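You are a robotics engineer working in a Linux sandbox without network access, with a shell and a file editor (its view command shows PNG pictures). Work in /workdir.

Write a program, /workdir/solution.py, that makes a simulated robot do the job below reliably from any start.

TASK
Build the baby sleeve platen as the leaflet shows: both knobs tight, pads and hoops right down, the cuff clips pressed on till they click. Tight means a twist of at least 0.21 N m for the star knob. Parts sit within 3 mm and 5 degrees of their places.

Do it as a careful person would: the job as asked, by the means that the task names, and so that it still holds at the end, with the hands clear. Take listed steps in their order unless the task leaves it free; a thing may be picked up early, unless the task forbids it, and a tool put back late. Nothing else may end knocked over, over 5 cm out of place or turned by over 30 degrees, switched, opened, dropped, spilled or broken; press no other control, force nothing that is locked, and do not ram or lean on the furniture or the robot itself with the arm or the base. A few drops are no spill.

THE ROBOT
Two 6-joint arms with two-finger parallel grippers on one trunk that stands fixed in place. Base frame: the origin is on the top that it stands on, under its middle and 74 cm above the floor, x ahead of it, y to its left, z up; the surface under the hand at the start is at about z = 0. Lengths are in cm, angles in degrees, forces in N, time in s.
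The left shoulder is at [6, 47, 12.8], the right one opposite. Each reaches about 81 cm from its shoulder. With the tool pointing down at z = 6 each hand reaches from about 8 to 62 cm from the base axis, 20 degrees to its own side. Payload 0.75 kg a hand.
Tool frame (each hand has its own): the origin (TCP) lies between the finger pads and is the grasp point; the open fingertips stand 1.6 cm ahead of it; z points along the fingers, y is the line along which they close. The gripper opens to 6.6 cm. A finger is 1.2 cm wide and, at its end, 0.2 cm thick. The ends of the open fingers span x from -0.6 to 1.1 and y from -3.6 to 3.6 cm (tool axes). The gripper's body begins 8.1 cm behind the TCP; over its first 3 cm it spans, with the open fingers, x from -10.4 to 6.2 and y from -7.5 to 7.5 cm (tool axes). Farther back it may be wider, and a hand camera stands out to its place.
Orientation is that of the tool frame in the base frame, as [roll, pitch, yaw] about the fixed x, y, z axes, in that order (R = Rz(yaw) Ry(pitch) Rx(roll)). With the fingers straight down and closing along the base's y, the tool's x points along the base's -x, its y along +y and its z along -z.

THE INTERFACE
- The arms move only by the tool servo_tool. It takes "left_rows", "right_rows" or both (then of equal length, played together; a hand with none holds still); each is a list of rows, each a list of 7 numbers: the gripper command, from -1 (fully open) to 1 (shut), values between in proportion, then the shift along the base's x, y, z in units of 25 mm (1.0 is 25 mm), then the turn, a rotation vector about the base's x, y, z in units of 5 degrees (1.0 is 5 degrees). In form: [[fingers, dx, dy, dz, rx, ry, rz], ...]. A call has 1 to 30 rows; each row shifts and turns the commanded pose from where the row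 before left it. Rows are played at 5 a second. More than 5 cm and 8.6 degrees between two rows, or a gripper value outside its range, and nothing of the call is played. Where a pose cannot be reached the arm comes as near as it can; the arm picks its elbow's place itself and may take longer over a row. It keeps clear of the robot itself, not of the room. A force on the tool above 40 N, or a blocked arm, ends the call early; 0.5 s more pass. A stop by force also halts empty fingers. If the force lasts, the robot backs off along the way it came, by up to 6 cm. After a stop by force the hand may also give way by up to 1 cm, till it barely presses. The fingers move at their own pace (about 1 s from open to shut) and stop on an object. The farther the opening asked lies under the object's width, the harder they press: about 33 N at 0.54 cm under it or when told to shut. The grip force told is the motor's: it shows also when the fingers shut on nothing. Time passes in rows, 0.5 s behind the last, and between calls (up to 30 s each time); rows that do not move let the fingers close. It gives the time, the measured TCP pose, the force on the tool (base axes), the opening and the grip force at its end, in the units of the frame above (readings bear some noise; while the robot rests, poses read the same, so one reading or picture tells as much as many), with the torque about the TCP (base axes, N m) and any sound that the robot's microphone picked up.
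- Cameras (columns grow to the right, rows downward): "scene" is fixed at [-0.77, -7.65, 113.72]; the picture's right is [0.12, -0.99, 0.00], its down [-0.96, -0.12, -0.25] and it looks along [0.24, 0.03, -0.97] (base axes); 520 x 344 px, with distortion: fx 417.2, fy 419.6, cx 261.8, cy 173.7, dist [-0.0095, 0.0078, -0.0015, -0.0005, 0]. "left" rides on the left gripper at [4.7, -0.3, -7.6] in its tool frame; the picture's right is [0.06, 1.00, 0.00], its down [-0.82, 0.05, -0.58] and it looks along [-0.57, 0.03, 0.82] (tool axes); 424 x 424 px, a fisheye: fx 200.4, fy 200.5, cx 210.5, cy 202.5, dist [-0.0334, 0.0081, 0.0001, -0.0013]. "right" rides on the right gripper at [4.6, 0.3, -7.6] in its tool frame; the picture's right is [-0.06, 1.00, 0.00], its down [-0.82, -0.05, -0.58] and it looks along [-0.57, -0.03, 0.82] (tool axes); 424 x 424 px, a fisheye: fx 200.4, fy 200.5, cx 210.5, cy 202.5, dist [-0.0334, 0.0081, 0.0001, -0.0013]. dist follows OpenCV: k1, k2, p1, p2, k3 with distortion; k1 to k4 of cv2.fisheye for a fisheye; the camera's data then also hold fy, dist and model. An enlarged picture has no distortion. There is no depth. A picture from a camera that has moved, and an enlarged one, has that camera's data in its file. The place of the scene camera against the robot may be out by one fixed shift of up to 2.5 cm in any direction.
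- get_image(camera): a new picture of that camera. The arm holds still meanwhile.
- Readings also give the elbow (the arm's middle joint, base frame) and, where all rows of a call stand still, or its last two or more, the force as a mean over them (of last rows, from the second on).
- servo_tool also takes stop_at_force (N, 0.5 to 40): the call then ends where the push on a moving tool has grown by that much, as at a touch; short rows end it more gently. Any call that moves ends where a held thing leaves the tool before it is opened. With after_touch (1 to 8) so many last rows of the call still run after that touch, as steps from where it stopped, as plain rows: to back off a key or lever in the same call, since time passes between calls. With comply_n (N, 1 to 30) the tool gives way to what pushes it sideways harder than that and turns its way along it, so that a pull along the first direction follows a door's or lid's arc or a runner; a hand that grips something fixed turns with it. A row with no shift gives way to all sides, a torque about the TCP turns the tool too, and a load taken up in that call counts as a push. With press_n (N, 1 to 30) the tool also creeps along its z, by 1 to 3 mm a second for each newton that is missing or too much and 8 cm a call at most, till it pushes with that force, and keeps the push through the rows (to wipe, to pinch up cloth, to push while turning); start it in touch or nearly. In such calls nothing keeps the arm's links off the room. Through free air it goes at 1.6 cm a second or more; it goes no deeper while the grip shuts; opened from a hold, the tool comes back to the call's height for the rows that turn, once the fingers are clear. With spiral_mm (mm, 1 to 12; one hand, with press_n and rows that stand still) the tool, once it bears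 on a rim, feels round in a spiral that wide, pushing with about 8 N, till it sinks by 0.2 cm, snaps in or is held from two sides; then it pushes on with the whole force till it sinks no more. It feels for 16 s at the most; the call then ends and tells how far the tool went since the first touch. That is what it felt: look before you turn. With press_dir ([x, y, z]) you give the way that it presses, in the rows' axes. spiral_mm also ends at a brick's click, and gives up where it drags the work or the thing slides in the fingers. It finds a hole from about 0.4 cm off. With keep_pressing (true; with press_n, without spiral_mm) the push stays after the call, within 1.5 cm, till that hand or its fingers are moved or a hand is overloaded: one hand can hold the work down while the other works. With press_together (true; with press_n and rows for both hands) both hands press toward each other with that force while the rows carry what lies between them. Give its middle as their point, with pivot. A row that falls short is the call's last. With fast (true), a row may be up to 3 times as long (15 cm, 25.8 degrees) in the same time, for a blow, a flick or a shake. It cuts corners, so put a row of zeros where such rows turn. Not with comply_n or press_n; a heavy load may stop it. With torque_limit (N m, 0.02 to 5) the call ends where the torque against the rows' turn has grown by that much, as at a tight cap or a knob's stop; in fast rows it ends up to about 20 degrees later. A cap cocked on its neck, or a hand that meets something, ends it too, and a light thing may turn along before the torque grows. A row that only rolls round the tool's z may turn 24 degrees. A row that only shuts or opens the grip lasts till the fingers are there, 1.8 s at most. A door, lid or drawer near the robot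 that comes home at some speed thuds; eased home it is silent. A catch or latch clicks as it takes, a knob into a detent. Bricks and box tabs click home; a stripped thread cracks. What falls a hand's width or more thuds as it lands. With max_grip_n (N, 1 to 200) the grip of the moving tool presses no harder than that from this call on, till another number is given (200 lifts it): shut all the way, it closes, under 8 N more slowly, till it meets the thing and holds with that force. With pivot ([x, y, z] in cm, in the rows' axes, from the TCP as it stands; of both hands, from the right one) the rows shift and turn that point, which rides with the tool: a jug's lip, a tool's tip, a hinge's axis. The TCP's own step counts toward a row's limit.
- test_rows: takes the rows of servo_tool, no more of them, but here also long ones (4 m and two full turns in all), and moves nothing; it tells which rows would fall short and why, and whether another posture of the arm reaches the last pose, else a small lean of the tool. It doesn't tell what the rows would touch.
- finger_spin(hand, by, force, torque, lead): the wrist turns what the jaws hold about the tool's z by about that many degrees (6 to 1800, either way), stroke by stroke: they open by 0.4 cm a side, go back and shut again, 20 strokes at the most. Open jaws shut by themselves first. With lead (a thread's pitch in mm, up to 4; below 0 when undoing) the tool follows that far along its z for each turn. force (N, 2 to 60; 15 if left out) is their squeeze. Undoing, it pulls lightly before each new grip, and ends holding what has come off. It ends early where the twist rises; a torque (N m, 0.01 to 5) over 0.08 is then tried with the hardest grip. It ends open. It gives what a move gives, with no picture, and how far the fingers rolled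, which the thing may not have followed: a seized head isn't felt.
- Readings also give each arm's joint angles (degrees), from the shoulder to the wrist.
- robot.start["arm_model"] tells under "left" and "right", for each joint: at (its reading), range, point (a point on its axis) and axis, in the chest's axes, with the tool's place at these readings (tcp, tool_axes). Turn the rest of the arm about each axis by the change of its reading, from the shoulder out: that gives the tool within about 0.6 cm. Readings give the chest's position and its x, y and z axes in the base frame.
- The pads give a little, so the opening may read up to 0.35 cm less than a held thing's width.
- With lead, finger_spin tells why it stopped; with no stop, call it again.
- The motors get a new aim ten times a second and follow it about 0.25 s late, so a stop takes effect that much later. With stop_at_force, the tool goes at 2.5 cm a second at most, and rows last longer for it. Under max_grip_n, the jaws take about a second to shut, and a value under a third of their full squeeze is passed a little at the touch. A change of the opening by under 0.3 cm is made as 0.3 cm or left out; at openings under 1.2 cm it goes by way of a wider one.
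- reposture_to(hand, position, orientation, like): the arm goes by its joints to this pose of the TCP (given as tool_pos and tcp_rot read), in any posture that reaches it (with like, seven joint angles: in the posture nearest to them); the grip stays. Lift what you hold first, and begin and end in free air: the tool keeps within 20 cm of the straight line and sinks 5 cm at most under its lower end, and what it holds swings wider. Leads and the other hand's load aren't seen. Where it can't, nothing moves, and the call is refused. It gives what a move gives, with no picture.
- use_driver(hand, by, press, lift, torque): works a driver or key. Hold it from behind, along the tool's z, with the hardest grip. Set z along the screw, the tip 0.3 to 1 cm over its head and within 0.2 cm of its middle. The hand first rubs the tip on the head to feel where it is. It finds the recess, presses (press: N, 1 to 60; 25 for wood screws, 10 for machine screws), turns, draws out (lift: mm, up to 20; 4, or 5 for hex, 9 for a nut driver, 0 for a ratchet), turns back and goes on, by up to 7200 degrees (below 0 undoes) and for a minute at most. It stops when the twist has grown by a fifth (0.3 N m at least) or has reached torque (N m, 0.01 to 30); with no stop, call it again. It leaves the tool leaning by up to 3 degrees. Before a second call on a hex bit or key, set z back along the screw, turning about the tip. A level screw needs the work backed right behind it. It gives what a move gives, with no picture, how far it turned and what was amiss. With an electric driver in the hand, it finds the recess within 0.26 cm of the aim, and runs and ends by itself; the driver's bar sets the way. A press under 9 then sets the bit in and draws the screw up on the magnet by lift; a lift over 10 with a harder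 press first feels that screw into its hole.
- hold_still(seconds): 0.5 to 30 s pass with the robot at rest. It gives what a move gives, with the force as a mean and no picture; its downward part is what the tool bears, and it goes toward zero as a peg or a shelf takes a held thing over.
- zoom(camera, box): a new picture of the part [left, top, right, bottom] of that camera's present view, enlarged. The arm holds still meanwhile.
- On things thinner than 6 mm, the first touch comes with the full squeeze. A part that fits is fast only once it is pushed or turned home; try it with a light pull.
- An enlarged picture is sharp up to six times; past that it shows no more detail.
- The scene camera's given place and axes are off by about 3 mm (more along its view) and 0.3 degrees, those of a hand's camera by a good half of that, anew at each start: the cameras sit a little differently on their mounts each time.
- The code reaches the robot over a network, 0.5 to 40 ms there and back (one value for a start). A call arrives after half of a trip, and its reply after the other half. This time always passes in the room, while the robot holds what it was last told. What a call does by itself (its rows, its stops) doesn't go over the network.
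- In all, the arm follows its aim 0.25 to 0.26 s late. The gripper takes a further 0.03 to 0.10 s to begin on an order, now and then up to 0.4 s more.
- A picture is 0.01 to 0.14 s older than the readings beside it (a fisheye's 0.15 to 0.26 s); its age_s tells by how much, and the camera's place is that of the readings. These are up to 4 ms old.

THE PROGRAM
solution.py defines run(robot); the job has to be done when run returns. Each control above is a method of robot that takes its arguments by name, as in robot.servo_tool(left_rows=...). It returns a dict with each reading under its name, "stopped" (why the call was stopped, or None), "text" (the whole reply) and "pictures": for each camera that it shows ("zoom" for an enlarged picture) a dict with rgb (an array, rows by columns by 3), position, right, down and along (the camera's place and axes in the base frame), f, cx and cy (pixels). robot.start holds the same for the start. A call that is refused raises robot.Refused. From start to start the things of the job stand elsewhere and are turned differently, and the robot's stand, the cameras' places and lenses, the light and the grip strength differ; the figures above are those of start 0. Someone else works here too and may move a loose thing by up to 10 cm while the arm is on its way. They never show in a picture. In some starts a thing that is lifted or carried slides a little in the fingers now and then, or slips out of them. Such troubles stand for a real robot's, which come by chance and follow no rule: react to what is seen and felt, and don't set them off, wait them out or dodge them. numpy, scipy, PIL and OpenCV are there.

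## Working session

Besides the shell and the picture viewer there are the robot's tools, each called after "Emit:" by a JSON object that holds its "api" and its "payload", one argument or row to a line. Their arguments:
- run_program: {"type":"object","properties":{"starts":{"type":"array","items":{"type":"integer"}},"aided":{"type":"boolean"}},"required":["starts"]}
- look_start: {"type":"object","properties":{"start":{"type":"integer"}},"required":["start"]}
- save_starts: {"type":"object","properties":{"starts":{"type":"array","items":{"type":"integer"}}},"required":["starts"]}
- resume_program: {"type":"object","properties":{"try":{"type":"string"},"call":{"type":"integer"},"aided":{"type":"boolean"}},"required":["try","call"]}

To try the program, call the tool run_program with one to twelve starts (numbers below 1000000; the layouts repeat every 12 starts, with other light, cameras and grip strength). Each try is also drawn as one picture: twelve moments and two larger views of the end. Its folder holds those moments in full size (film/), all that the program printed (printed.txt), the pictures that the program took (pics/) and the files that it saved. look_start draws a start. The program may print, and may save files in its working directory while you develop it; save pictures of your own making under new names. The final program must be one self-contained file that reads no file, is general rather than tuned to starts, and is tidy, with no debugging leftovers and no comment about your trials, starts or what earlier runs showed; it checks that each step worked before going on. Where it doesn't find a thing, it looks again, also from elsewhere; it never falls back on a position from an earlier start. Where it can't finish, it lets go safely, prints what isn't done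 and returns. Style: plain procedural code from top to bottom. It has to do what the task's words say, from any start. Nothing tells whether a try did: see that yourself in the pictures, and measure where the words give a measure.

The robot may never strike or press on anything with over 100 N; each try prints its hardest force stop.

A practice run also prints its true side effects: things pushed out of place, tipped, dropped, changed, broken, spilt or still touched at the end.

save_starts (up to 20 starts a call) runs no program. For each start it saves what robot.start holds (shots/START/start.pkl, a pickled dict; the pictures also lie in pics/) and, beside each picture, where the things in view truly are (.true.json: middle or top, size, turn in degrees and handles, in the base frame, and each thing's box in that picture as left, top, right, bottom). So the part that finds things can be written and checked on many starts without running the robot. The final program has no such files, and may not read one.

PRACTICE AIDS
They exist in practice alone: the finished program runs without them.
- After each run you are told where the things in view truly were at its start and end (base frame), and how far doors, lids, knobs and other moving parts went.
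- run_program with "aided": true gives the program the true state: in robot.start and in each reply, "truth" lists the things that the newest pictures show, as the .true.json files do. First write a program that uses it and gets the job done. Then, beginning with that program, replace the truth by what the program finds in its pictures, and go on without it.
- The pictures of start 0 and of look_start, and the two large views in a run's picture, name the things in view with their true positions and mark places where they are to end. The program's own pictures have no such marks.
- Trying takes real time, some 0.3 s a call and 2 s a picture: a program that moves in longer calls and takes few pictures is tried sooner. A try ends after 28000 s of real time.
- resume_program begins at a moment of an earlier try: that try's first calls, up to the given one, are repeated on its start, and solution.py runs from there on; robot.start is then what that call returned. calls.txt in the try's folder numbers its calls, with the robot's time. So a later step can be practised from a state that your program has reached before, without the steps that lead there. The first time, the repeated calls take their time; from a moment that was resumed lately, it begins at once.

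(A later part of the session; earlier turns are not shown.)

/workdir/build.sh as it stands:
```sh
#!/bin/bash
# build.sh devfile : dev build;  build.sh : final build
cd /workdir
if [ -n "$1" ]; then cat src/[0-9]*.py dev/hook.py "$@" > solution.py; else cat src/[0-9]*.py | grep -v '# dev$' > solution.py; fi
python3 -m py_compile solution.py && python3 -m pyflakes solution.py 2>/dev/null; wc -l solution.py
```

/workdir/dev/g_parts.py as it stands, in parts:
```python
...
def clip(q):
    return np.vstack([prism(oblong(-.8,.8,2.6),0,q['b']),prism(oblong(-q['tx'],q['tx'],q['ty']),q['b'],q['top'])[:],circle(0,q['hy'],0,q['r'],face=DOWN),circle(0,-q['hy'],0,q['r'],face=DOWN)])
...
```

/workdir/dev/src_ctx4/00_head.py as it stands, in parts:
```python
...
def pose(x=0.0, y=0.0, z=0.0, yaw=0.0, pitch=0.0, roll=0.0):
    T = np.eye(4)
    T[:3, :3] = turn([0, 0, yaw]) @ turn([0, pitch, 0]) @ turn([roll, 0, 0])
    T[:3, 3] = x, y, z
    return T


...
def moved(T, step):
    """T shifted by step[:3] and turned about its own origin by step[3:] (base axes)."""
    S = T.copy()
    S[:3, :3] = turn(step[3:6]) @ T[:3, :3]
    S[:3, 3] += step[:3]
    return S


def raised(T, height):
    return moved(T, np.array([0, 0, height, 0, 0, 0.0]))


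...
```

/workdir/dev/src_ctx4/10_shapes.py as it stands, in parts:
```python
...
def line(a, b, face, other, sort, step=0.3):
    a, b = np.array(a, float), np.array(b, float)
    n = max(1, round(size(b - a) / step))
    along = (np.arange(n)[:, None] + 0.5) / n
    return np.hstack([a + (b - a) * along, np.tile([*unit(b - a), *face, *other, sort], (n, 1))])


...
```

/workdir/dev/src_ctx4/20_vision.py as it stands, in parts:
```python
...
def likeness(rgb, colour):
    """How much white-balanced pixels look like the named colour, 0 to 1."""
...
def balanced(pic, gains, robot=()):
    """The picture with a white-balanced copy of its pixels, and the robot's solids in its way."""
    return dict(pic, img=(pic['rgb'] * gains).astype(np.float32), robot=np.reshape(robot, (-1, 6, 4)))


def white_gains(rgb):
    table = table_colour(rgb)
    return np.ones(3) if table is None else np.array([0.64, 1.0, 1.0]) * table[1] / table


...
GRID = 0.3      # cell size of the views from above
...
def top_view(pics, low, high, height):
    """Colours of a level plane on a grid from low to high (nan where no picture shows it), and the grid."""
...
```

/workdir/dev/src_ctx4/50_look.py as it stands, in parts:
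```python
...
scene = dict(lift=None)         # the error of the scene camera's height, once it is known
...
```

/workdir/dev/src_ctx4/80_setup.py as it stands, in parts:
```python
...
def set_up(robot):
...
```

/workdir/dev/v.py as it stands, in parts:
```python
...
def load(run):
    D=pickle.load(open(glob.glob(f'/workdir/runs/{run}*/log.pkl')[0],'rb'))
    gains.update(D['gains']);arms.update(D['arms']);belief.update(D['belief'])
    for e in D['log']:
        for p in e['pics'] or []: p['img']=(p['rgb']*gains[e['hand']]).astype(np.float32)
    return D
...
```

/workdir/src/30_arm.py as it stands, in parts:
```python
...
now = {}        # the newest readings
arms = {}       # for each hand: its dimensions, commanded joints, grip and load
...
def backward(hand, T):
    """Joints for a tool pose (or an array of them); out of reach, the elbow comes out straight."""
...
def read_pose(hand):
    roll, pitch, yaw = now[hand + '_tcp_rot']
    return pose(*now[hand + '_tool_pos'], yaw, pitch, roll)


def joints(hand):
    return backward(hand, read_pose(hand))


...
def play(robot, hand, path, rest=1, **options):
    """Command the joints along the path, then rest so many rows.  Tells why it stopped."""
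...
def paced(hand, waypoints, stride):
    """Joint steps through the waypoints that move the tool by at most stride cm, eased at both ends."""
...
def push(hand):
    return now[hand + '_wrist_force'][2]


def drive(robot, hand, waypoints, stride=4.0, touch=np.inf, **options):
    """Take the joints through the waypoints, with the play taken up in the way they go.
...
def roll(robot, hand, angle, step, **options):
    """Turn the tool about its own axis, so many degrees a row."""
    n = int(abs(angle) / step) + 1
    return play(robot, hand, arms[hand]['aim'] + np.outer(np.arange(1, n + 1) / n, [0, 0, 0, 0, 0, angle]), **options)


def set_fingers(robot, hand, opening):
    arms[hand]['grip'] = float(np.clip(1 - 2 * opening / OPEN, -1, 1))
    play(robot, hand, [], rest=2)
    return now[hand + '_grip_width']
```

```bash
cd /workdir; grep -n -e PLAN -e Trying -e raked -e 'after rake' -e MARK -e SLIP -e site runs/024_start0/printed.txt | cut -c1-200; echo; grep -n -e PLAN -e Trying -e raked -e 'after rake' -e SLIP -e site runs/024_start1/printed.txt | cut -c1-200; tail -12 runs/024_start1/calls.txt | cut -c1-250
```

```text
1:  MARK 0 riser call 0
89:  site inf
90:PLAN bed right 7 False [ 24. -45.   0.] 12.5
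111:  load bed [ 0.06 -0.01 -0.23  0.06  0.14 -0.07] 0.93 720 SLIPPED
114:  MARK 1 bed held call 65
123:  MARK 2 riser call 72
124:  site inf
125:PLAN base left rake None [24.7 -6.5  0. ] 8.7
146:  raked [-8.14  6.99 -0.    3.51  1.88 18.24] [1.2, -0.7, -1.6] stopped in row 13 (left hand): the force on the tool passed its limit at 40 N (the readings are from after the stop); the commanded 
153:  after rake False
154:Trying again: stopped in row 13 (left hand): the force on the tool passed its limit at 40 N (the readings are from after the stop); the commanded pose is now the measured one
155:  MARK 3 riser call 91
162:  site inf
163:PLAN base left rake None [24.1 -6.   0. ] 9.7
184:  raked [-5.5   5.09 -0.02  2.91  1.48 11.99] [0.6, -0.6, 4.9] stopped in row 13 (left hand): the force on the tool passed its limit at 40 N (the readings are from after the stop); the commanded p
191:  after rake False
192:Trying again: stopped in row 13 (left hand): the force on the tool passed its limit at 40 N (the readings are from after the stop); the commanded pose is now the measured one
193:  MARK 4 riser call 128
200:  site inf
201:PLAN pad right 0 False [ 36. -24.   0.] 14.3
225:  MARK 5 pad held call 167
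238:  MARK 6 riser call 180
239:  site inf
240:PLAN base right rake None [25.  -8.8  0. ] 9.6
260:  raked [-2.74  2.27  0.69  1.32 -0.59  2.37] [-4.0, 9.4, 1.8] None
267:  after rake False
268:  MARK 7 riser call 199
275:  site 3.0
276:PLAN riser right rake None [  5.8 -23.5   0. ] 7.7
296:  raked [-0.07 -0.28 -0.06 -0.8   0.54 -0.32] [-3.5, -4.5, 16.2] None
303:  after rake [   0.05    0.45    0.     -0.     -0.   -179.93]
304:  MARK 8 riser call 238
305:  site 3.0
307:PLAN riser left 9 True [0.2 4.5 1. ] 5.0
332:  MARK 9 riser held call 261
350:  load riser [ 0.04  0.01 -0.02 -0.21 -5.9  -0.12] 0.98 249 SLIPPED
385:  MARK 10 riser on call 314
394:  MARK 11 riser call 320
396:PLAN riser right 22 True [ 0.2 -4.5  1. ] 6.3
421:  MARK 12 riser held call 341
440:  load riser [ 0.39 -0.01 -0.13 -0.2  -4.67 -0.66] 0.75 243 SLIPPED
460:  load riser [ 0.14  0.   -0.04  0.41 -5.26  0.22] 0.77 241 SLIPPED
480:  load riser [ 0.11  0.   -0.05 -0.03 -5.33  0.09] 0.78 241 SLIPPED
501:  load riser [ 0.15  0.   -0.03 -0.04 -6.2  -0.  ] 0.77 238 SLIPPED
534:  load riser [ 0.11 -0.   -0.05 -0.06 -6.03  0.09] 0.78 242 SLIPPED
542:  load riser [ 0.15  0.   -0.05 -0.08 -7.11  0.  ] 0.77 240 SLIPPED
545:Trying again: the riser won't go onto its seat
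546:  MARK 13 riser call 465
557:PLAN riser right 7 True [ 0.2 -4.5  1. ] 3.8
581:  MARK 14 riser held call 494
602:  load riser [ 0.12 -0.02 -0.24 -0.17 -7.7   0.2 ] 0.75 196 SLIPPED
638:  load riser [ 0.11 -0.   -0.03 -0.23 -5.37 -0.02] 0.78 194 SLIPPED
647:  load riser [ 0.16 -0.   -0.05  0.02 -8.49 -0.02] 0.8 205 SLIPPED
669:  load riser [ 0.19  0.   -0.05  0.09 -9.62  0.04] 0.79 212 SLIPPED
681:Trying again: out of reach

100:  site 4.0
102:PLAN riser left 7 True [0.2 4.5 1. ] 2.6
171:PLAN riser right 7 True [ 0.2 -4.5  1. ] 4.4
239:PLAN bed left 0 True [-3.4 -4.5  4. ] 4.3
274:Trying again: can't make out the seat of the bed
286:PLAN bed left 7 True [-3.4 -4.5  4. ] 3.5
333:  load bed [ 0.08  0.03  0.11  0.42 -1.94  0.29] 0.89 663 SLIPPED
372:PLAN bed right 14 False [ 27. -15.   0.] 19.3
375:Trying again: stopped in row 8 (right hand): the arm was blocked (upper arm on something outside); the commanded pose is now the measured one
378:PLAN bed right 21 False [ 27. -15.   0.] 19.5
380:Trying again: stopped in row 6 (right hand): the arm was blocked (upper arm on something outside); the commanded pose is now the measured one
383:PLAN bed right 8 False [ 27. -15.   0.] 19.5
385:Trying again: stopped in row 6 (right hand): the arm was blocked (upper arm on something outside); the commanded pose is now the measured one
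293 249.0 s servo_tool
294 253.7 s servo_tool
295 254.8 s servo_tool
296 256.9 s servo_tool
297 257.8 s servo_tool
298 258.9 s servo_tool
299 261.0 s servo_tool
300 262.7 s servo_tool
301 263.6 s servo_tool
302 264.7 s servo_tool
303 266.8 s servo_tool
304 268.5 s servo_tool
```

View /workdir/runs/024_start1/film.png

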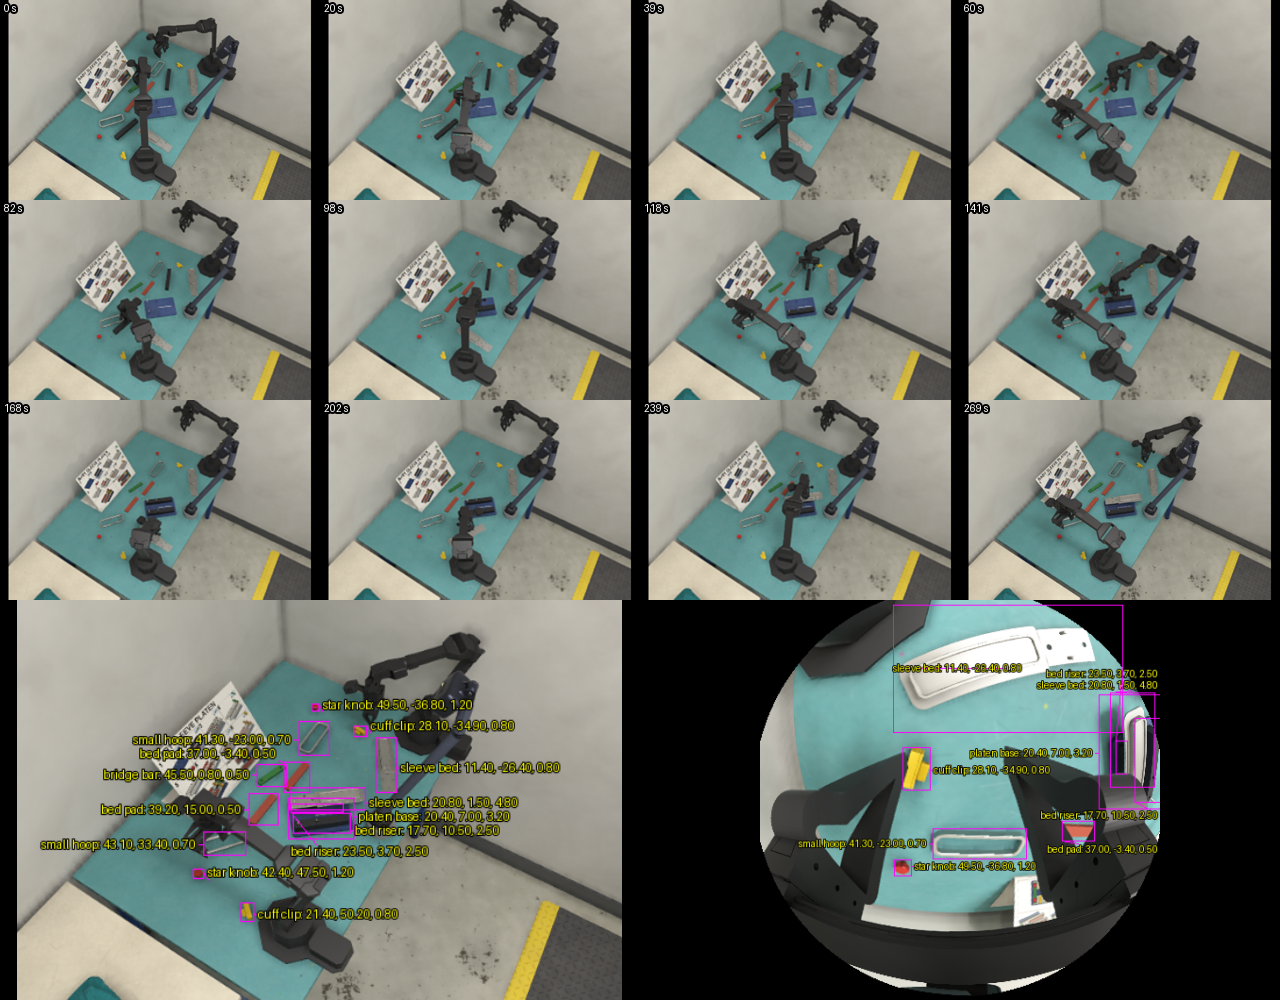

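```bash
cd /workdir; sed -n '125,154p;240,304p' runs/024_start0/printed.txt | grep -v -e '\[rec' -e surprise | cut -c1-210; python3 - <<'EOF'
import pickle,numpy as np
D=pickle.load(open('runs/024_start1/log.pkl','rb'))
for m in D['marks'][-2:]:
    d=pickle.loads(m[2]);print(d['now']['right_joint angles'],d['now']['right_elbow'],d['belief']['errors'].round(2))
EOF
```

```text
PLAN base left rake None [24.7 -6.5  0. ] 8.7
  travel right [  0. -20. 100.   0. 100.   0.] ways 1 room 3.3 2.5
  travel left [ -66.   12.  101.    1.   66. -161.] ways 1 room 3.0 2.5
  orient left [-0.14  0.05 -0.07  0.06  0.62 -0.16] 0.78 586 sd [0.01 0.01 0.02 0.07 0.13 0.03]
  measure base [-0.    0.01  0.02 -0.28  0.05 -0.1 ] 0.89 168
    steered [-0.03  0.11 -0.06] [ 0.2 -0.4  0.1]
  orient left [-0.08 -0.08 -0.12 -0.24  0.79  0.03] 0.83 638 sd [0.01 0.01 0.02 0.07 0.14 0.03]
  measure base [ 0.03  0.01  0.06 -0.44  0.14  0.02] 0.92 176
    steered [ 0.08 -0.24  0.06] [-0.8 -0.6 -0.4]
  orient left [ 0.01  0.02  0.03 -0.12  0.34  0.01] 0.82 572 sd [0.01 0.01 0.01 0.06 0.1  0.03]
  measure base [ 0.08  0.03 -0.03 -0.16  0.57  0.36] 0.83 116
  closed in [ 0.07 -0.21  0.2  -1.03 -1.32 -0.7 ]
  raked [-8.14  6.99 -0.    3.51  1.88 18.24] [1.2, -0.7, -1.6] stopped in row 13 (left hand): the force on the tool passed its limit at 40 N (the readings are from after the stop); the commanded pose is now th
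  orient left [ 0.04 -0.02 -0.11  0.3  -0.44 -0.14] 0.83 420 sd [0.02 0.02 0.03 0.12 0.15 0.05]
  find base [17.1  1.3  3.3] -1 0.59 120 0.53
  find base [20.4 -1.9  3.1] -91 0.95 104 0.33
  find base [21.7  3.8  2.9] 22 0.15 49 0.84
  after rake False
Trying again: stopped in row 13 (left hand): the force on the tool passed its limit at 40 N (the readings are from after the stop); the commanded pose is now the measured one
PLAN base right rake None [25.  -8.8  0. ] 9.6
  travel right [ 68.  40.  54.   6.  72. -13.] ways 1 room 2.7 2.5
  orient right [ 0.01  0.01 -0.14  0.15 -0.66 -0.12] 0.82 591 sd [0.01 0.01 0.02 0.06 0.08 0.03]
  measure base [-0.02 -0.   -0.01 -0.17  0.23  0.05] 0.92 163
    steered [ 0.09 -0.07 -0.05] [0.  0.4 0.1]
  orient right [-0.07 -0.06 -0.33 -0.24 -0.46  0.07] 0.83 585 sd [0.01 0.01 0.02 0.06 0.08 0.03]
  measure base [-0.04 -0.01  0.02 -0.21  0.03 -0.14] 0.9 159
    steered [-0.01  0.07 -0.01] [-0.3  0.   0.1]
  orient right [-0.03  0.01  0.06  0.19 -0.55 -0.08] 0.8 466 sd [0.01 0.01 0.01 0.05 0.07 0.03]
  measure base [ 0.01 -0.    0.07 -0.43  0.22 -0.01] 0.89 117
  closed in [-0.02  0.08  0.21  0.17 -0.28 -0.02]
  raked [-2.74  2.27  0.69  1.32 -0.59  2.37] [-4.0, 9.4, 1.8] None
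  orient right [-0.09 -0.07  0.22  0.29  0.02  0.36] 0.99 162 sd [0.03 0.04 0.06 0.28 0.32 0.18]
  find base [20.8 -1.2  3. ] 159 0.89 84 0.3
  find base [22.7 -5.6  3.2] -111 0.92 84 0.26
  find base [25.3 -0.9  3.2] -171 0.13 22 0.5
  after rake False
  MARK 7 riser call 199
  travel left [  0. -20. 100.   0. 100.   0.] ways 1 room 7.4 2.5
  travel right [  0.  -5.  75.   0. 110.   0.] ways 1 room 7.2 2.5
  find base [22.6 -5.5  3.2] 69 0.9 1136 1.0
  find base [ 20.4 -10.8   3.4] 69 0.25 283 1.0
  find base [24.5 -0.3  3.4] 69 0.33 418 1.0
  site 3.0
PLAN riser right rake None [  5.8 -23.5   0. ] 7.7
  travel right [ 71. -16. 142.  34.  86.  43.] ways 1 room 2.4 2.1
  orient right [-0.14  0.07 -0.17 -1.13  0.2  -0.12] 0.94 123 sd [0.02 0.05 0.1  1.36 0.5  0.21]
  measure riser [ 0.01  0.08 -0.03  0.1  -0.32  0.03] 0.92 201
    steered [-0.1  -0.08 -0.02] [-0.8  0.2  0. ]
  orient right [-0.    0.04 -0.   -0.14 -0.81 -0.05] 0.98 84 sd [0.08 0.04 0.19 1.06 1.69 0.24]
  measure riser [ 0.02  0.04 -0.03  0.4  -0.16  0.05] 0.94 138
    steered [-0.11  0.03  0.16] [-0.2  0.4 -0.4]
  orient right [ 0.02 -0.01 -0.15 -0.13 -0.21  0.07] 1.0 67 sd [0.09 0.06 0.2  1.11 1.76 0.22]
  measure riser [-0.01  0.    0.03  0.11  0.1   0.03] 0.98 104
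  closed in [-0.06 -0.01 -0.07  0.13  0.77 -0.32]
  raked [-0.07 -0.28 -0.06 -0.8   0.54 -0.32] [-3.5, -4.5, 16.2] None
  orient right [-0.37  0.19 -0.03 -0.25  0.11  0.18] 0.85 232 sd [0.2  0.2  0.39 0.36 0.58 0.3 ]
  find riser [  6.1 -23.1   1.5] 144 0.83 105 0.7
  find riser [ 10.6 -26.4   1.5] -36 0.79 96 0.72
  find riser [ 21.1 -15.4   1.4] -12 0.18 31 0.84
  after rake [   0.05    0.45    0.     -0.     -0.   -179.93]
  MARK 8 riser call 238
[41.4, -25.5, 0.0, 126.2, -1.2, 79.3, 80.0] [0.29, -52.01, 42.4] [[-1.85  0.22 -0.08 -2.08  0.68 -0.5   5.89  0.01  1.22  0.02  0.06 -0.19
  -0.  ]
 [-1.43  0.36  0.25 -0.6   0.37 -0.35  1.94  0.96 -0.49 -0.12 -0.19 -0.15
  -0.04]]
[41.6, -25.5, 0.0, 128.1, -0.4, 77.1, 53.2] [0.41, -52.02, 42.5] [[-1.85  0.22 -0.08 -2.08  0.68 -0.5   5.89  0.01  1.22  0.02  0.06 -0.19
  -0.  ]
 [-1.43  0.36  0.25 -0.6   0.37 -0.35  1.94  0.96 -0.49 -0.12 -0.19 -0.15
  -0.04]]
```

View /workdir/runs/024_start0/film.png

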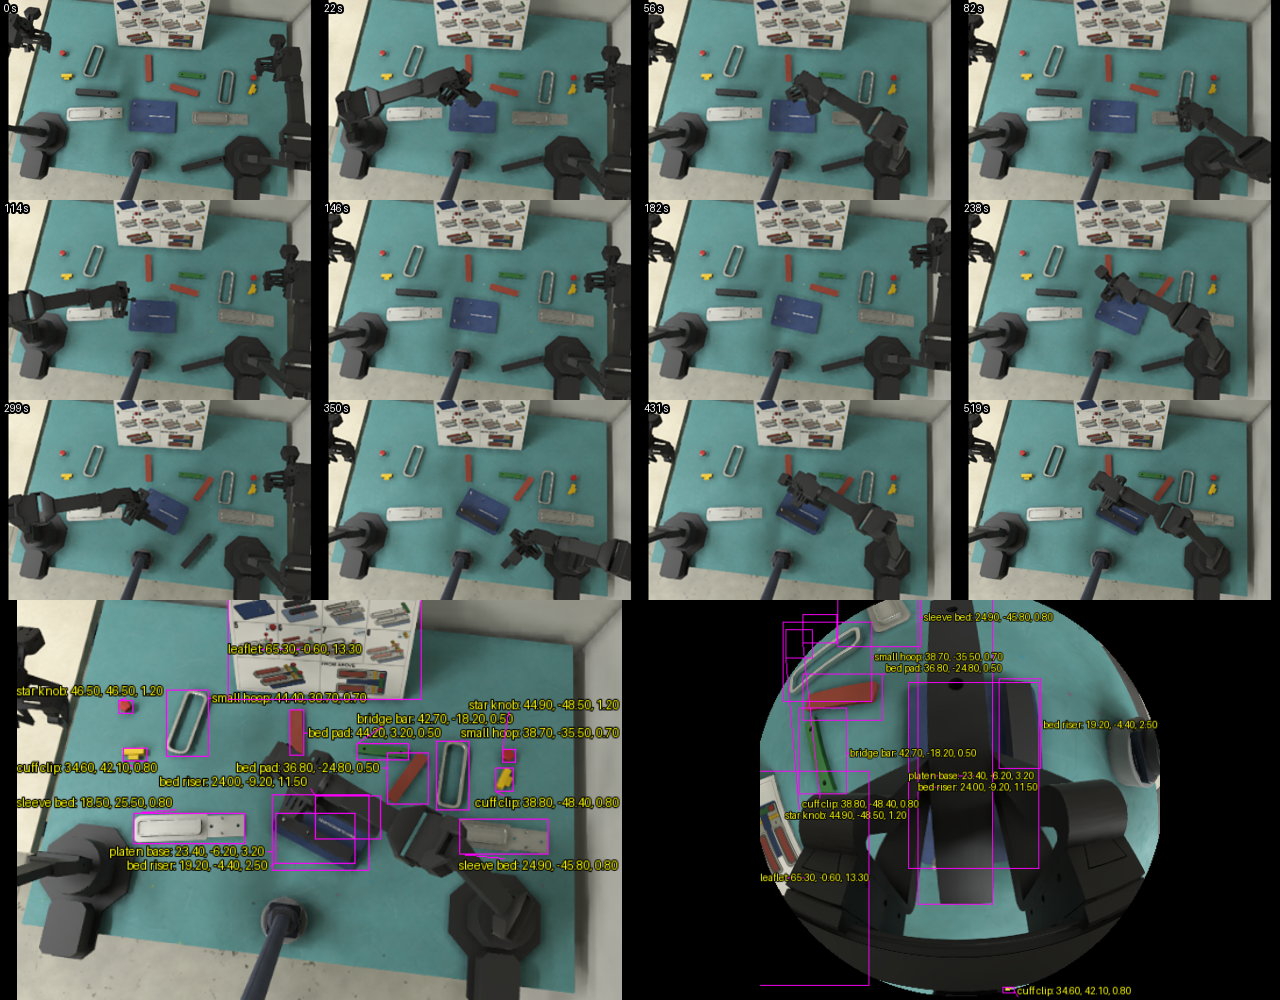

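```bash
cd /workdir; ls shots; cat > dev/t_wall.py <<'EOF'
import sys;sys.path.insert(0,'/workdir/dev')
from sim import *
ims=[]
for k in range(12):
    S=pickle.load(open(f'/workdir/shots/{k}/start.pkl','rb'));p=S['pictures']['scene']
    pic=balanced(p,white_gains(p['rgb']))
    v,pts=top_view([pic],(-25,-80),(80,80),0)
    im=np.nan_to_num(v).clip(0,255).astype(np.uint8)
    t=likeness(np.nan_to_num(v),'teal')>.5
    ys=pts[0,:,1];xs=pts[:,0,0]
    out=[]
    for x0,x1 in((-15,5),(15,35),(45,65)):
        m=t[(xs>x0)&(xs<x1)].mean(0)>.15;out.append((ys[m].min().round(1),ys[m].max().round(1)))
    m=t[:,abs(ys)<45].mean(1)>.15
    print(k,np.array(out).tolist(),xs[m].min().round(1),xs[m].max().round(1),np.round(S['chest position'],1),S['left_elbow'][1])
    im=np.ascontiguousarray(im[::-1,::-1,::-1])
    for y in(-60,60): cv2.line(im,(int((80-y)/GRID),0),(int((80-y)/GRID),999),(0,0,255),1)
    ims.append(cv2.resize(im,None,fx=.7,fy=.7,interpolation=cv2.INTER_AREA))
cv2.imwrite('m.png',np.vstack([np.hstack(ims[i:i+4]) for i in(0,4,8)]))
EOF
python3 dev/t_wall.py
cat > dev/e15.py <<'EOF'

def run(robot):
    set_up(robot)
    D=[]
    hand='left'
    arm=arms[hand]
    def go(q,stride=3):
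        st=play(robot,hand,paced(hand,[arm['aim'],q],stride),rest=3)
        D.append((arm['aim'].copy(),joints(hand),now[hand+'_wrist_force'],now[hand+'_ft_torque'],st))
        print((arm['aim']-joints(hand)).round(2),now[hand+'_wrist_force'],now[hand+'_ft_torque'],st)
    set_fingers(robot,hand,3)
    for spot,pitch in(((30,50),0),((28,49),25)):
        T=pose(*spot,1.6,180,pitch,180)
        go(backward(hand,raised(T,6)))
        go(backward(hand,raised(T,1)))
        for z in(0,-.7,-1.4,-2):
            go(backward(hand,raised(T,z)),1)
            if push(hand)>18:break
        for st in([1.5,0,0,0,0,0],[-1.5,0,0,0,0,0],[0,1.5,0,0,0,0],[0,-1.5,0,0,0,0],[0,0,0,0,0,6],[0,0,0,0,0,-6],[0,0,0,5,0,0],[0,0,0,-5,0,0],[0,0,0,0,5,0],[0,0,0,0,-5,0]):
            go(backward(hand,moved(raised(T,z),np.array(st,float))),1)
        go(backward(hand,raised(T,6)))
    print('ROLL')
    q=backward(hand,pose(30,30,15,180,0,180));q[5]=-144
    go(q)
    P0=read_pose(hand)
    for a in [72]*4+[-72]*4:
        roll(robot,hand,a,7.5)
        print((arm['aim']-joints(hand)).round(2),(read_pose(hand)-P0)[:3,3].round(2),now[hand+'_wrist_force'],now[hand+'_ft_torque'])
    for a in [72]*4+[-72]*4:
        roll(robot,hand,a,20)
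        print((arm['aim']-joints(hand)).round(2),(read_pose(hand)-P0)[:3,3].round(2),now[hand+'_wrist_force'],now[hand+'_ft_torque'])
    print(now['text'])
    pickle.dump((D,{k:v for k,v in arm.items() if k!='lens'}),open('log.pkl','wb'))
EOF
./build.sh dev/e15.py; python3 - <<'EOF'
import json,glob
for k in (2,3):
    print(k,[(t['name'].split()[-1],t['centre'][:2]) for f in glob.glob(f'/workdir/shots/{k}/pics/*scene.true.json') for t in json.load(open(f))['things'] if t['centre'][1]>25])
EOF
```

```text
0
1
10
11
2
3
4
5
6
7
8
9
0 [[-64.7, 60.1], [-65.0, 60.1], [-58.7, 60.7]] -8.5 77.6 [-0.   0.  12.8] 47.0
1 [[-38.0, 70.0], [-53.6, 70.6], [-49.7, 70.6]] -10.3 75.8 [-0.  -0.  12.8] 31.68
2 [[-66.5, 35.2], [-66.5, 58.0], [-65.3, 58.3]] -9.4 76.1 [-0.   0.  12.8] 23.1
3 [[-67.1, 35.2], [-67.4, 57.7], [-67.1, 58.0]] -8.5 77.6 [-0.   0.  12.8] 29.2
4 [[-42.8, 53.5], [-56.6, 60.4], [-56.6, 65.8]] -8.8 77.6 [ 0.   0.  12.8] 33.99
5 [[-59.3, 40.6], [-59.3, 65.8], [-59.3, 66.1]] -9.1 76.7 [ 0.   0.  12.8] 29.7
6 [[-64.1, 61.0], [-64.1, 61.0], [-64.1, 61.6]] -9.1 76.7 [-0.   0.  12.8] 47.01
7 [[-57.2, 66.7], [-57.5, 67.0], [-57.8, 67.3]] -8.2 77.3 [ 0.   0.  12.8] 28.51
8 [[-56.0, 68.5], [-56.3, 68.5], [-56.3, 69.1]] -8.8 77.0 [-0.   0.  12.8] 33.7
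9 [[-63.5, 61.3], [-62.6, 62.2], [-63.5, 61.9]] -8.5 77.3 [-0.   0.  12.8] 25.39
10 [[-67.7, 57.4], [-67.7, 57.7], [-67.1, 57.7]] -6.7 79.1 [ 0.   0.  12.8] 47.01
11 [[-59.0, 65.8], [-59.3, 66.1], [-59.3, 66.4]] -9.4 76.4 [-0.  -0.  12.8] 27.7
1971 solution.py
2 [('clip', [33.2, 39.0]), ('knob', [43.5, 35.5])]
3 [('bed', [17.5, 29.7]), ('hoop', [40.2, 28.1]), ('clip', [29.0, 40.4]), ('knob', [33.4, 47.1])]
```

View /workdir/m.png

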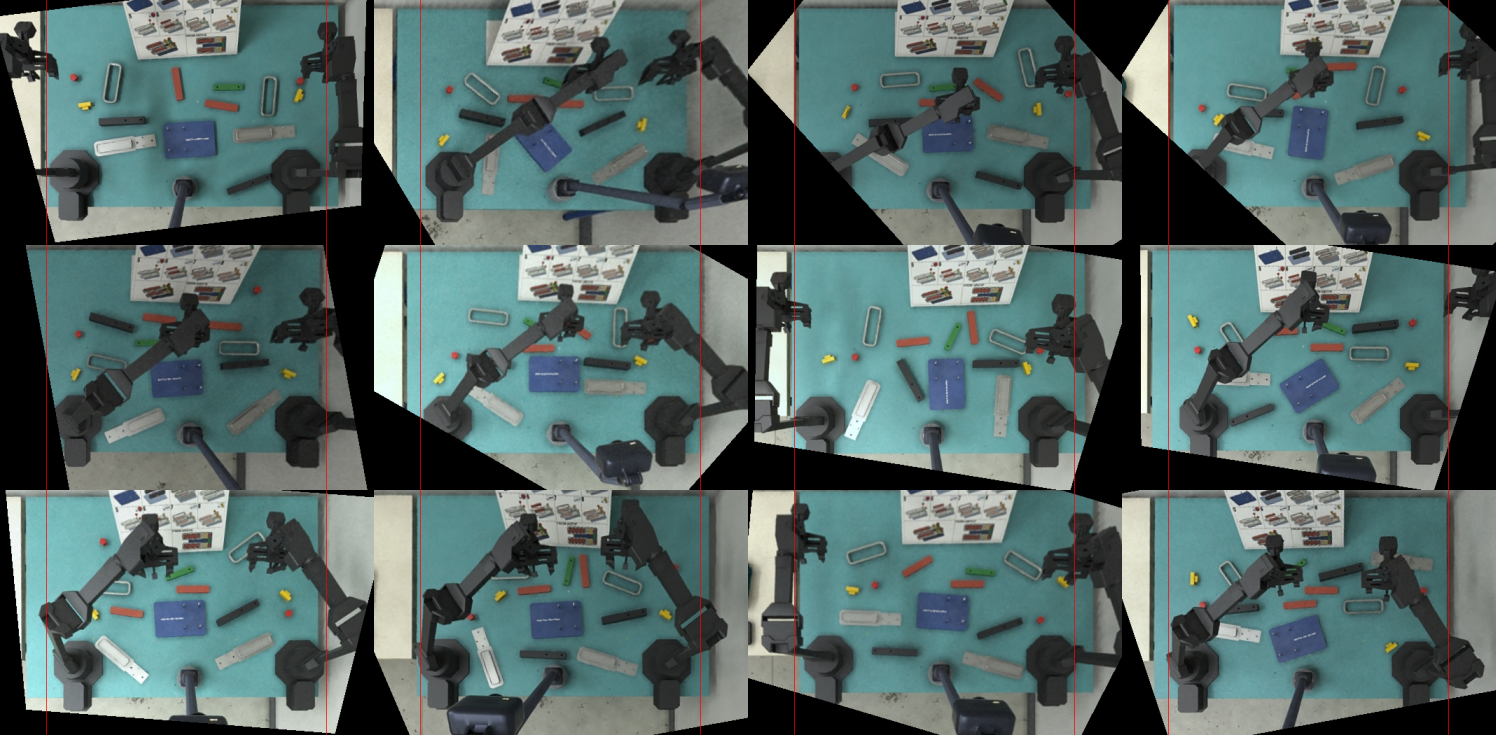

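```bash
cd /workdir; cat > dev/t_wall2.py <<'EOF'
import sys;sys.path.insert(0,'/workdir/dev')
from sim import *
ims=[]
for k in (0,1,3,4,8,10):
    S=pickle.load(open(f'/workdir/shots/{k}/start.pkl','rb'));p=S['pictures']['scene']
    pic=balanced(p,white_gains(p['rgb']))
    v,pts=top_view([pic],(-70,-100),(0,-30),-74)
    im=np.ascontiguousarray(np.nan_to_num(v).clip(0,255).astype(np.uint8)[::-1,::-1,::-1])
    for y in(-60,-70,-80): cv2.line(im,(int((-30-y)/GRID),0),(int((-30-y)/GRID),30),(0,0,255),1)
    ims.append(im)
cv2.imwrite('m.png',np.hstack(ims))
EOF
python3 dev/t_wall2.py; grep -l -i blocked runs/*/printed.txt
```

```text
runs/017_start1/printed.txt
runs/017_start4/printed.txt
runs/024_start1/printed.txt
```

View /workdir/m.png

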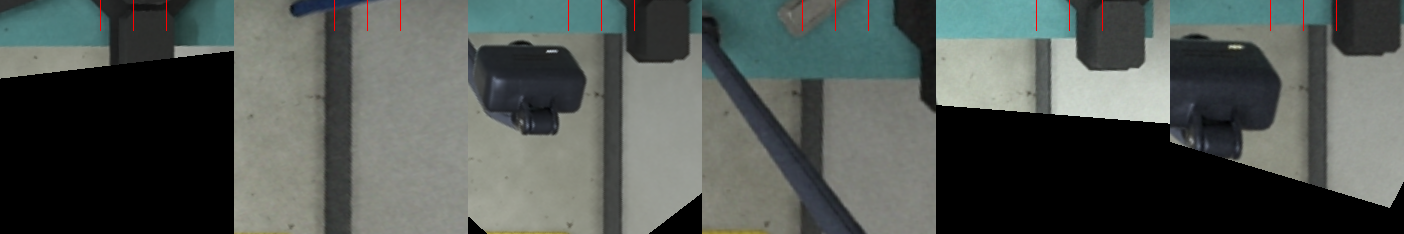

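Emit:
{"api": "run_program", "payload": {
  "starts": [2]
}}

```text
start 2: the program ran to its end; ended at 89 s after 49 calls; force stops 19, the hardest at 66 N; side effects: none; picture: runs/025_start2/film.png
truly, at the start (base frame, cm): platen base middle [23.8, -4.0, 3.2], turned -88.0 degrees; bed riser middle [28.8, 20.1, 1.5], turned -87.0 degrees; sleeve bed middle [15.2, 24.6, 0.8], turned 57.0 degrees; bed pad middle [37.2, 1.1, 0.5], turned -92.0 degrees; small hoop middle [46.9, 16.3, 0.7], turned -86.0 degrees; bed riser middle [4.2, -25.4, 1.5], turned -106.0 degrees; sleeve bed middle [22.7, -34.1, 0.8], turned -102.0 degrees; bed pad middle [42.9, -21.4, 0.5], turned -125.0 degrees; small hoop middle [52.2, -38.2, 0.7], turned -166.0 degrees; bridge bar middle [43.8, -2.4, 0.5], turned 4.0 degrees; cuff clip middle [33.2, 39.0, 1.4], turned -116.0 degrees; star knob middle [43.5, 35.5, 1.2], turned 16.0 degrees; cuff clip middle [34.4, -42.0, 0.8], turned 95.0 degrees; star knob middle [40.8, -55.0, 1.2], turned 36.0 degrees; leaflet middle [66.6, -2.6, 13.3], turned -90.0 degrees
truly, at the end (base frame, cm): platen base middle [23.8, -4.0, 3.2], turned -88.0 degrees; bed riser middle [28.8, 20.1, 1.5], turned -87.0 degrees; sleeve bed middle [15.2, 24.6, 0.8], turned 57.0 degrees; bed pad middle [37.2, 1.1, 0.5], turned -92.0 degrees; small hoop middle [46.9, 16.3, 0.7], turned -86.0 degrees; bed riser middle [4.2, -25.4, 1.5], turned -106.0 degrees; sleeve bed middle [22.7, -34.1, 0.8], turned -102.0 degrees; bed pad middle [42.9, -21.4, 0.5], turned -125.0 degrees; small hoop middle [52.2, -38.2, 0.7], turned -166.0 degrees; bridge bar middle [43.8, -2.4, 0.5], turned 4.0 degrees; cuff clip middle [33.2, 39.0, 1.4], turned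 -116.0 degrees; star knob middle [43.5, 35.5, 1.2], turned 16.0 degrees; cuff clip middle [34.4, -42.0, 0.8], turned 95.0 degrees; star knob middle [40.8, -55.0, 1.2], turned 36.0 degrees
 measured one
[-0.03 -0.58 -0.6   0.06  0.27  0.04] [-0.3, -0.1, -1.6] [0.0, -0.05, 0.03] None
ROLL
[-0.59 -0.76  0.02 -0.22 -0.71 -0.52] [-0.9, 1.2, -0.9] [-0.04, 0.02, -0.01] None
[-0.26 -0.88  0.22 -0.67 -0.4   0.73] [ 0.17 -0.14  0.04] [0.4, 0.0, -0.6] [-0.03, 0.0, 0.07]
[-0.27 -0.81  0.15 -0.31  0.05  0.41] [ 0.2  -0.3   0.04] [0.4, -0.6, 0.7] [-0.03, -0.01, 0.06]
[-0.61 -0.81  0.15  0.61 -0.2  -0.59] [ 0.05 -0.36  0.04] [-0.2, 0.6, -0.8] [-0.01, -0.02, 0.06]
[-0.71 -0.93  0.22  0.45 -0.95 -0.75] [-0.07 -0.15  0.02] [-1.7, 0.8, -0.8] [0.0, -0.02, 0.06]
[-0.73 -1.    0.33  0.5  -0.23 -1.08] [ 0.18 -0.33  0.03] [1.3, -0.1, 0.0] [0.0, 0.0, -0.06]
[-0.56 -0.92  0.22 -0.32  0.09 -0.27] [ 0.33 -0.21  0.02] [1.7, -0.6, -0.3] [-0.06, -0.07, -0.02]
[-0.13 -0.87  0.19 -0.62 -0.49 -0.05] [ 0.08 -0.18  0.03] [-0.9, 0.4, -1.0] [-0.02, -0.02, -0.06]
[-0.17 -1.04  0.37 -0.32 -1.1  -0.37] [-0.06 -0.18  0.04] [-1.1, 0.0, -0.5] [-0.01, -0.02, -0.04]
[-0.2  -1.06  0.44 -0.58 -0.47  0.16] [ 0.21 -0.24  0.06] [0.5, -1.4, 0.3] [-0.01, 0.03, 0.02]
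[-0.2  -0.89  0.29 -0.21  0.19  0.16] [ 0.26 -0.43  0.07] [0.8, -1.2, -0.1] [0.05, -0.02, 0.03]
[-0.41 -0.91  0.31  0.42 -0.01 -0.33] [ 0.15 -0.48  0.07] [0.7, -1.2, -0.8] [0.02, -0.04, 0.01]
[-0.46 -0.94  0.35  0.4  -0.98 -0.48] [-0.09 -0.27  0.08] [-1.3, 0.2, -1.2] [-0.03, -0.02, 0.01]
[-0.64 -0.92  0.36  0.67 -0.19 -1.43] [ 0.14 -0.43  0.09] [1.0, -0.1, 0.9] [0.02, 0.01, -0.06]
[-0.65 -0.85  0.12 -0.    0.33 -0.65] [ 0.32 -0.27  0.  ] [0.9, 0.0, 0.0] [-0.04, 0.02, -0.05]
[-0.4  -0.88  0.19 -0.43 -0.22 -0.28] [ 0.2  -0.17  0.02] [-0.1, 0.2, 0.1] [-0.06, -0.03, -0.03]
[-0.25 -1.    0.27 -0.26 -0.96 -0.56] [-0.05 -0.16  0.01] [-0.3, 0.2, -0.7] [0.01, -0.01, -0.04]
t: 89.2
left_tool_pos: [29.99, 30.27, 14.63]
left_tcp_rot: [179.2, 1.5, -71.7]
left_wrist_force: [-0.3, 0.2, -0.7]
left_ft_torque: [0.01, -0.01, -0.04]
left_grip_width: 3.0
left_finger_force: 0.0
left_joint angles: [35.0, -9.1, 0.0, 116.1, -0.2, 74.6, 143.3]
left_elbow: [6.9, 46.4, 43.41]
right_tool_pos: [37.34, -33.74, 24.89]
right_tcp_rot: [-179.4, -1.0, -179.9]
right_wrist_force: [-0.2, 0.1, 0.1]
right_ft_torque: [0.0, 0.03, -0.01]
right_grip_width: 6.6
right_finger_force: 0.0
right_joint angles: [23.1, -2.8, 0.0, 89.4, -0.2, 94.6, 22.9]
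right_elbow: [10.1, -45.2, 43.1]
left joints allow a turn about the tool's z of: [310.0, -30.0]
chest position: [-0.01, 0.0, 12.81]
chest axes: [[1.0, 0.0, 0.0], [0.0, 1.0, 0.0], [0.0, 0.0, 1.0]]
stops so far: 19, the hardest at 66 N
```

```bash
cd /workdir; head -34 runs/025*/printed.txt | sed 's/(the readings.*//' | cut -c1-190
```

```text
[-1.17  0.72  1.28  1.61 -2.73 -2.06] [1.9, 0.0, -0.6] [-0.03, 0.06, 0.01] None
[-1.18  2.41  0.56  1.93 -2.7  -2.55] [1.3, -0.8, 0.5] [0.02, 0.04, 0.04] None
[-1.15  2.37  0.42  2.02 -2.52 -2.74] [0.7, 0.0, 1.1] [0.04, 0.04, 0.04] None
[-1.17  2.45  0.43  2.07 -2.6  -2.84] [0.9, -0.8, 0.6] [0.0, 0.0, 0.03] None
[-1.2   2.94  0.5   2.14 -3.08 -3.06] [-2.6, -0.8, 13.8] [-0.25, 0.11, -0.04] None
[-1.29  4.05  0.78  2.32 -4.39 -3.28] [-11.8, -1.4, 38.2] [-0.65, 0.29, -0.12] None
[0. 0. 0. 0. 0. 0.] [-1.0, -0.8, 6.6] [-0.11, -0.02, -0.02] stopped in row 1 (left hand): the force on the tool passed its limit at 41 N 
[0. 0. 0. 0. 0. 0.] [-0.3, -0.7, 2.9] [-0.02, 0.0, 0.04] stopped in row 4 (left hand): the force on the tool passed its limit at 60 N 
[0. 0. 0. 0. 0. 0.] [-1.4, -0.6, 5.3] [-0.09, 0.07, -0.05] stopped in row 4 (left hand): the force on the tool passed its limit at 59 N 
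[0. 0. 0. 0. 0. 0.] [-0.3, 0.4, 6.4] [-0.09, 0.03, 0.0] stopped in row 5 (left hand): the force on the tool passed its limit at 62 N 
[0. 0. 0. 0. 0. 0.] [-2.6, 0.6, 8.1] [-0.14, 0.02, -0.01] stopped in row 4 (left hand): the force on the tool passed its limit at 60 N 
[0. 0. 0. 0. 0. 0.] [-1.4, -0.7, 7.8] [-0.14, 0.03, -0.08] stopped in row 4 (left hand): the force on the tool passed its limit at 61 N 
[0. 0. 0. 0. 0. 0.] [-2.1, -0.7, 6.6] [-0.11, 0.08, -0.01] stopped in row 4 (left hand): the force on the tool passed its limit at 60 N 
[0. 0. 0. 0. 0. 0.] [-4.6, -0.9, 8.8] [0.12, 0.0, 0.1] stopped in row 4 (left hand): the force on the tool passed its limit at 66 N 
[0. 0. 0. 0. 0. 0.] [-2.0, -0.2, 8.1] [-0.09, 0.09, -0.04] stopped in row 4 (left hand): the force on the tool passed its limit at 54 N 
[0. 0. 0. 0. 0. 0.] [-0.2, 0.0, 4.8] [-0.03, -0.09, 0.0] stopped in row 4 (left hand): the force on the tool passed its limit at 47 N 
[-0.13 -0.69 -0.46  0.08  0.13 -0.37] [-0.8, -0.5, -0.9] [-0.04, -0.02, -0.03] None
[ 0.42 -0.85  0.46 -0.28  0.12  0.5 ] [2.3, -0.4, 0.5] [-0.01, 0.03, -0.03] None
[ 0.3  -0.09  0.65  0.21 -0.39  0.02] [0.5, -1.1, 1.3] [-0.03, 0.05, 0.0] None
[ 0.07  0.75  0.61  0.52 -0.96 -0.62] [-17.2, 0.4, 31.4] [-0.5, 0.51, -0.3] None
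[0. 0. 0. 0. 0. 0.] [-5.6, 1.5, 7.6] [-0.15, 0.16, -0.13] stopped in row 3 (left hand): the force on the tool passed its limit at 61 N 
[ 0.04  0.23  0.51  2.19  1.13 -1.04] [4.7, -1.0, 4.2] [-0.06, -0.05, 0.04] None
[0. 0. 0. 0. 0. 0.] [-4.9, -1.0, 8.1] [-0.2, 0.2, -0.15] stopped in row 4 (left hand): the force on the tool passed its limit at 58 N 
[0. 0. 0. 0. 0. 0.] [-0.3, 0.8, 0.6] [0.02, 0.04, -0.02] stopped in row 3 (left hand): the force on the tool passed its limit at 59 N 
[0. 0. 0. 0. 0. 0.] [-2.4, 1.3, 5.2] [-0.07, 0.13, -0.08] stopped in row 4 (left hand): the force on the tool passed its limit at 62 N 
[0. 0. 0. 0. 0. 0.] [-2.4, 0.0, 6.5] [-0.13, 0.08, -0.07] stopped in row 5 (left hand): the force on the tool passed its limit at 51 N 
[0. 0. 0. 0. 0. 0.] [-4.3, 0.5, 8.0] [-0.13, 0.19, -0.14] stopped in row 3 (left hand): the force on the tool passed its limit at 54 N 
[0. 0. 0. 0. 0. 0.] [0.4, 0.0, -0.3] [-0.02, 0.05, 0.02] stopped in row 4 (left hand): the force on the tool passed its limit at 46 N 
[0. 0. 0. 0. 0. 0.] [-3.2, 1.0, 8.3] [-0.07, 0.11, -0.12] stopped in row 5 (left hand): the force on the tool passed its limit at 41 N 
[0. 0. 0. 0. 0. 0.] [-4.8, 2.2, 5.8] [-0.05, 0.12, -0.09] stopped in row 4 (left hand): the force on the tool passed its limit at 51 N 
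[-0.03 -0.58 -0.6   0.06  0.27  0.04] [-0.3, -0.1, -1.6] [0.0, -0.05, 0.03] None
ROLL
[-0.59 -0.76  0.02 -0.22 -0.71 -0.52] [-0.9, 1.2, -0.9] [-0.04, 0.02, -0.01] None
[-0.26 -0.88  0.22 -0.67 -0.4   0.73] [ 0.17 -0.14  0.04] [0.4, 0.0, -0.6] [-0.03, 0.0, 0.07]
```

```bash
cd /workdir; cat > dev/e15.py <<'EOF'

def run(robot):
    set_up(robot)
    D=[]
    hand='left'
    arm=arms[hand]
    def go(q,stride=3):
        st=play(robot,hand,paced(hand,[arm['aim'],q],stride),rest=3)
        D.append((arm['aim'].copy(),joints(hand),now[hand+'_wrist_force'],now[hand+'_ft_torque'],st))
        print((arm['aim']-joints(hand)).round(2),now[hand+'_wrist_force'],now[hand+'_ft_torque'],st)
    set_fingers(robot,hand,3)
    T=pose(40,52,1.6,180,0,180)
    drive(robot,hand,[backward(hand,raised(T,6))])
    drive(robot,hand,[backward(hand,raised(T,1))])
    D.clear()
    for z in np.arange(.5,-3,-.25):
        go(backward(hand,raised(T,z)),1)
        if push(hand)>16:break
    q=arm['aim'].copy()
    for j,d in enumerate((2,.3,.5,2,1.5,3)):
        for s in(1,-1,0):
            go(q+np.eye(6)[j]*d*s,1)
    go(backward(hand,raised(T,6)))
    pickle.dump((D,{k:v for k,v in arm.items() if k!='lens'}),open('log.pkl','wb'))
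EOF
./build.sh dev/e15.py
```

```text
1962 solution.py
```

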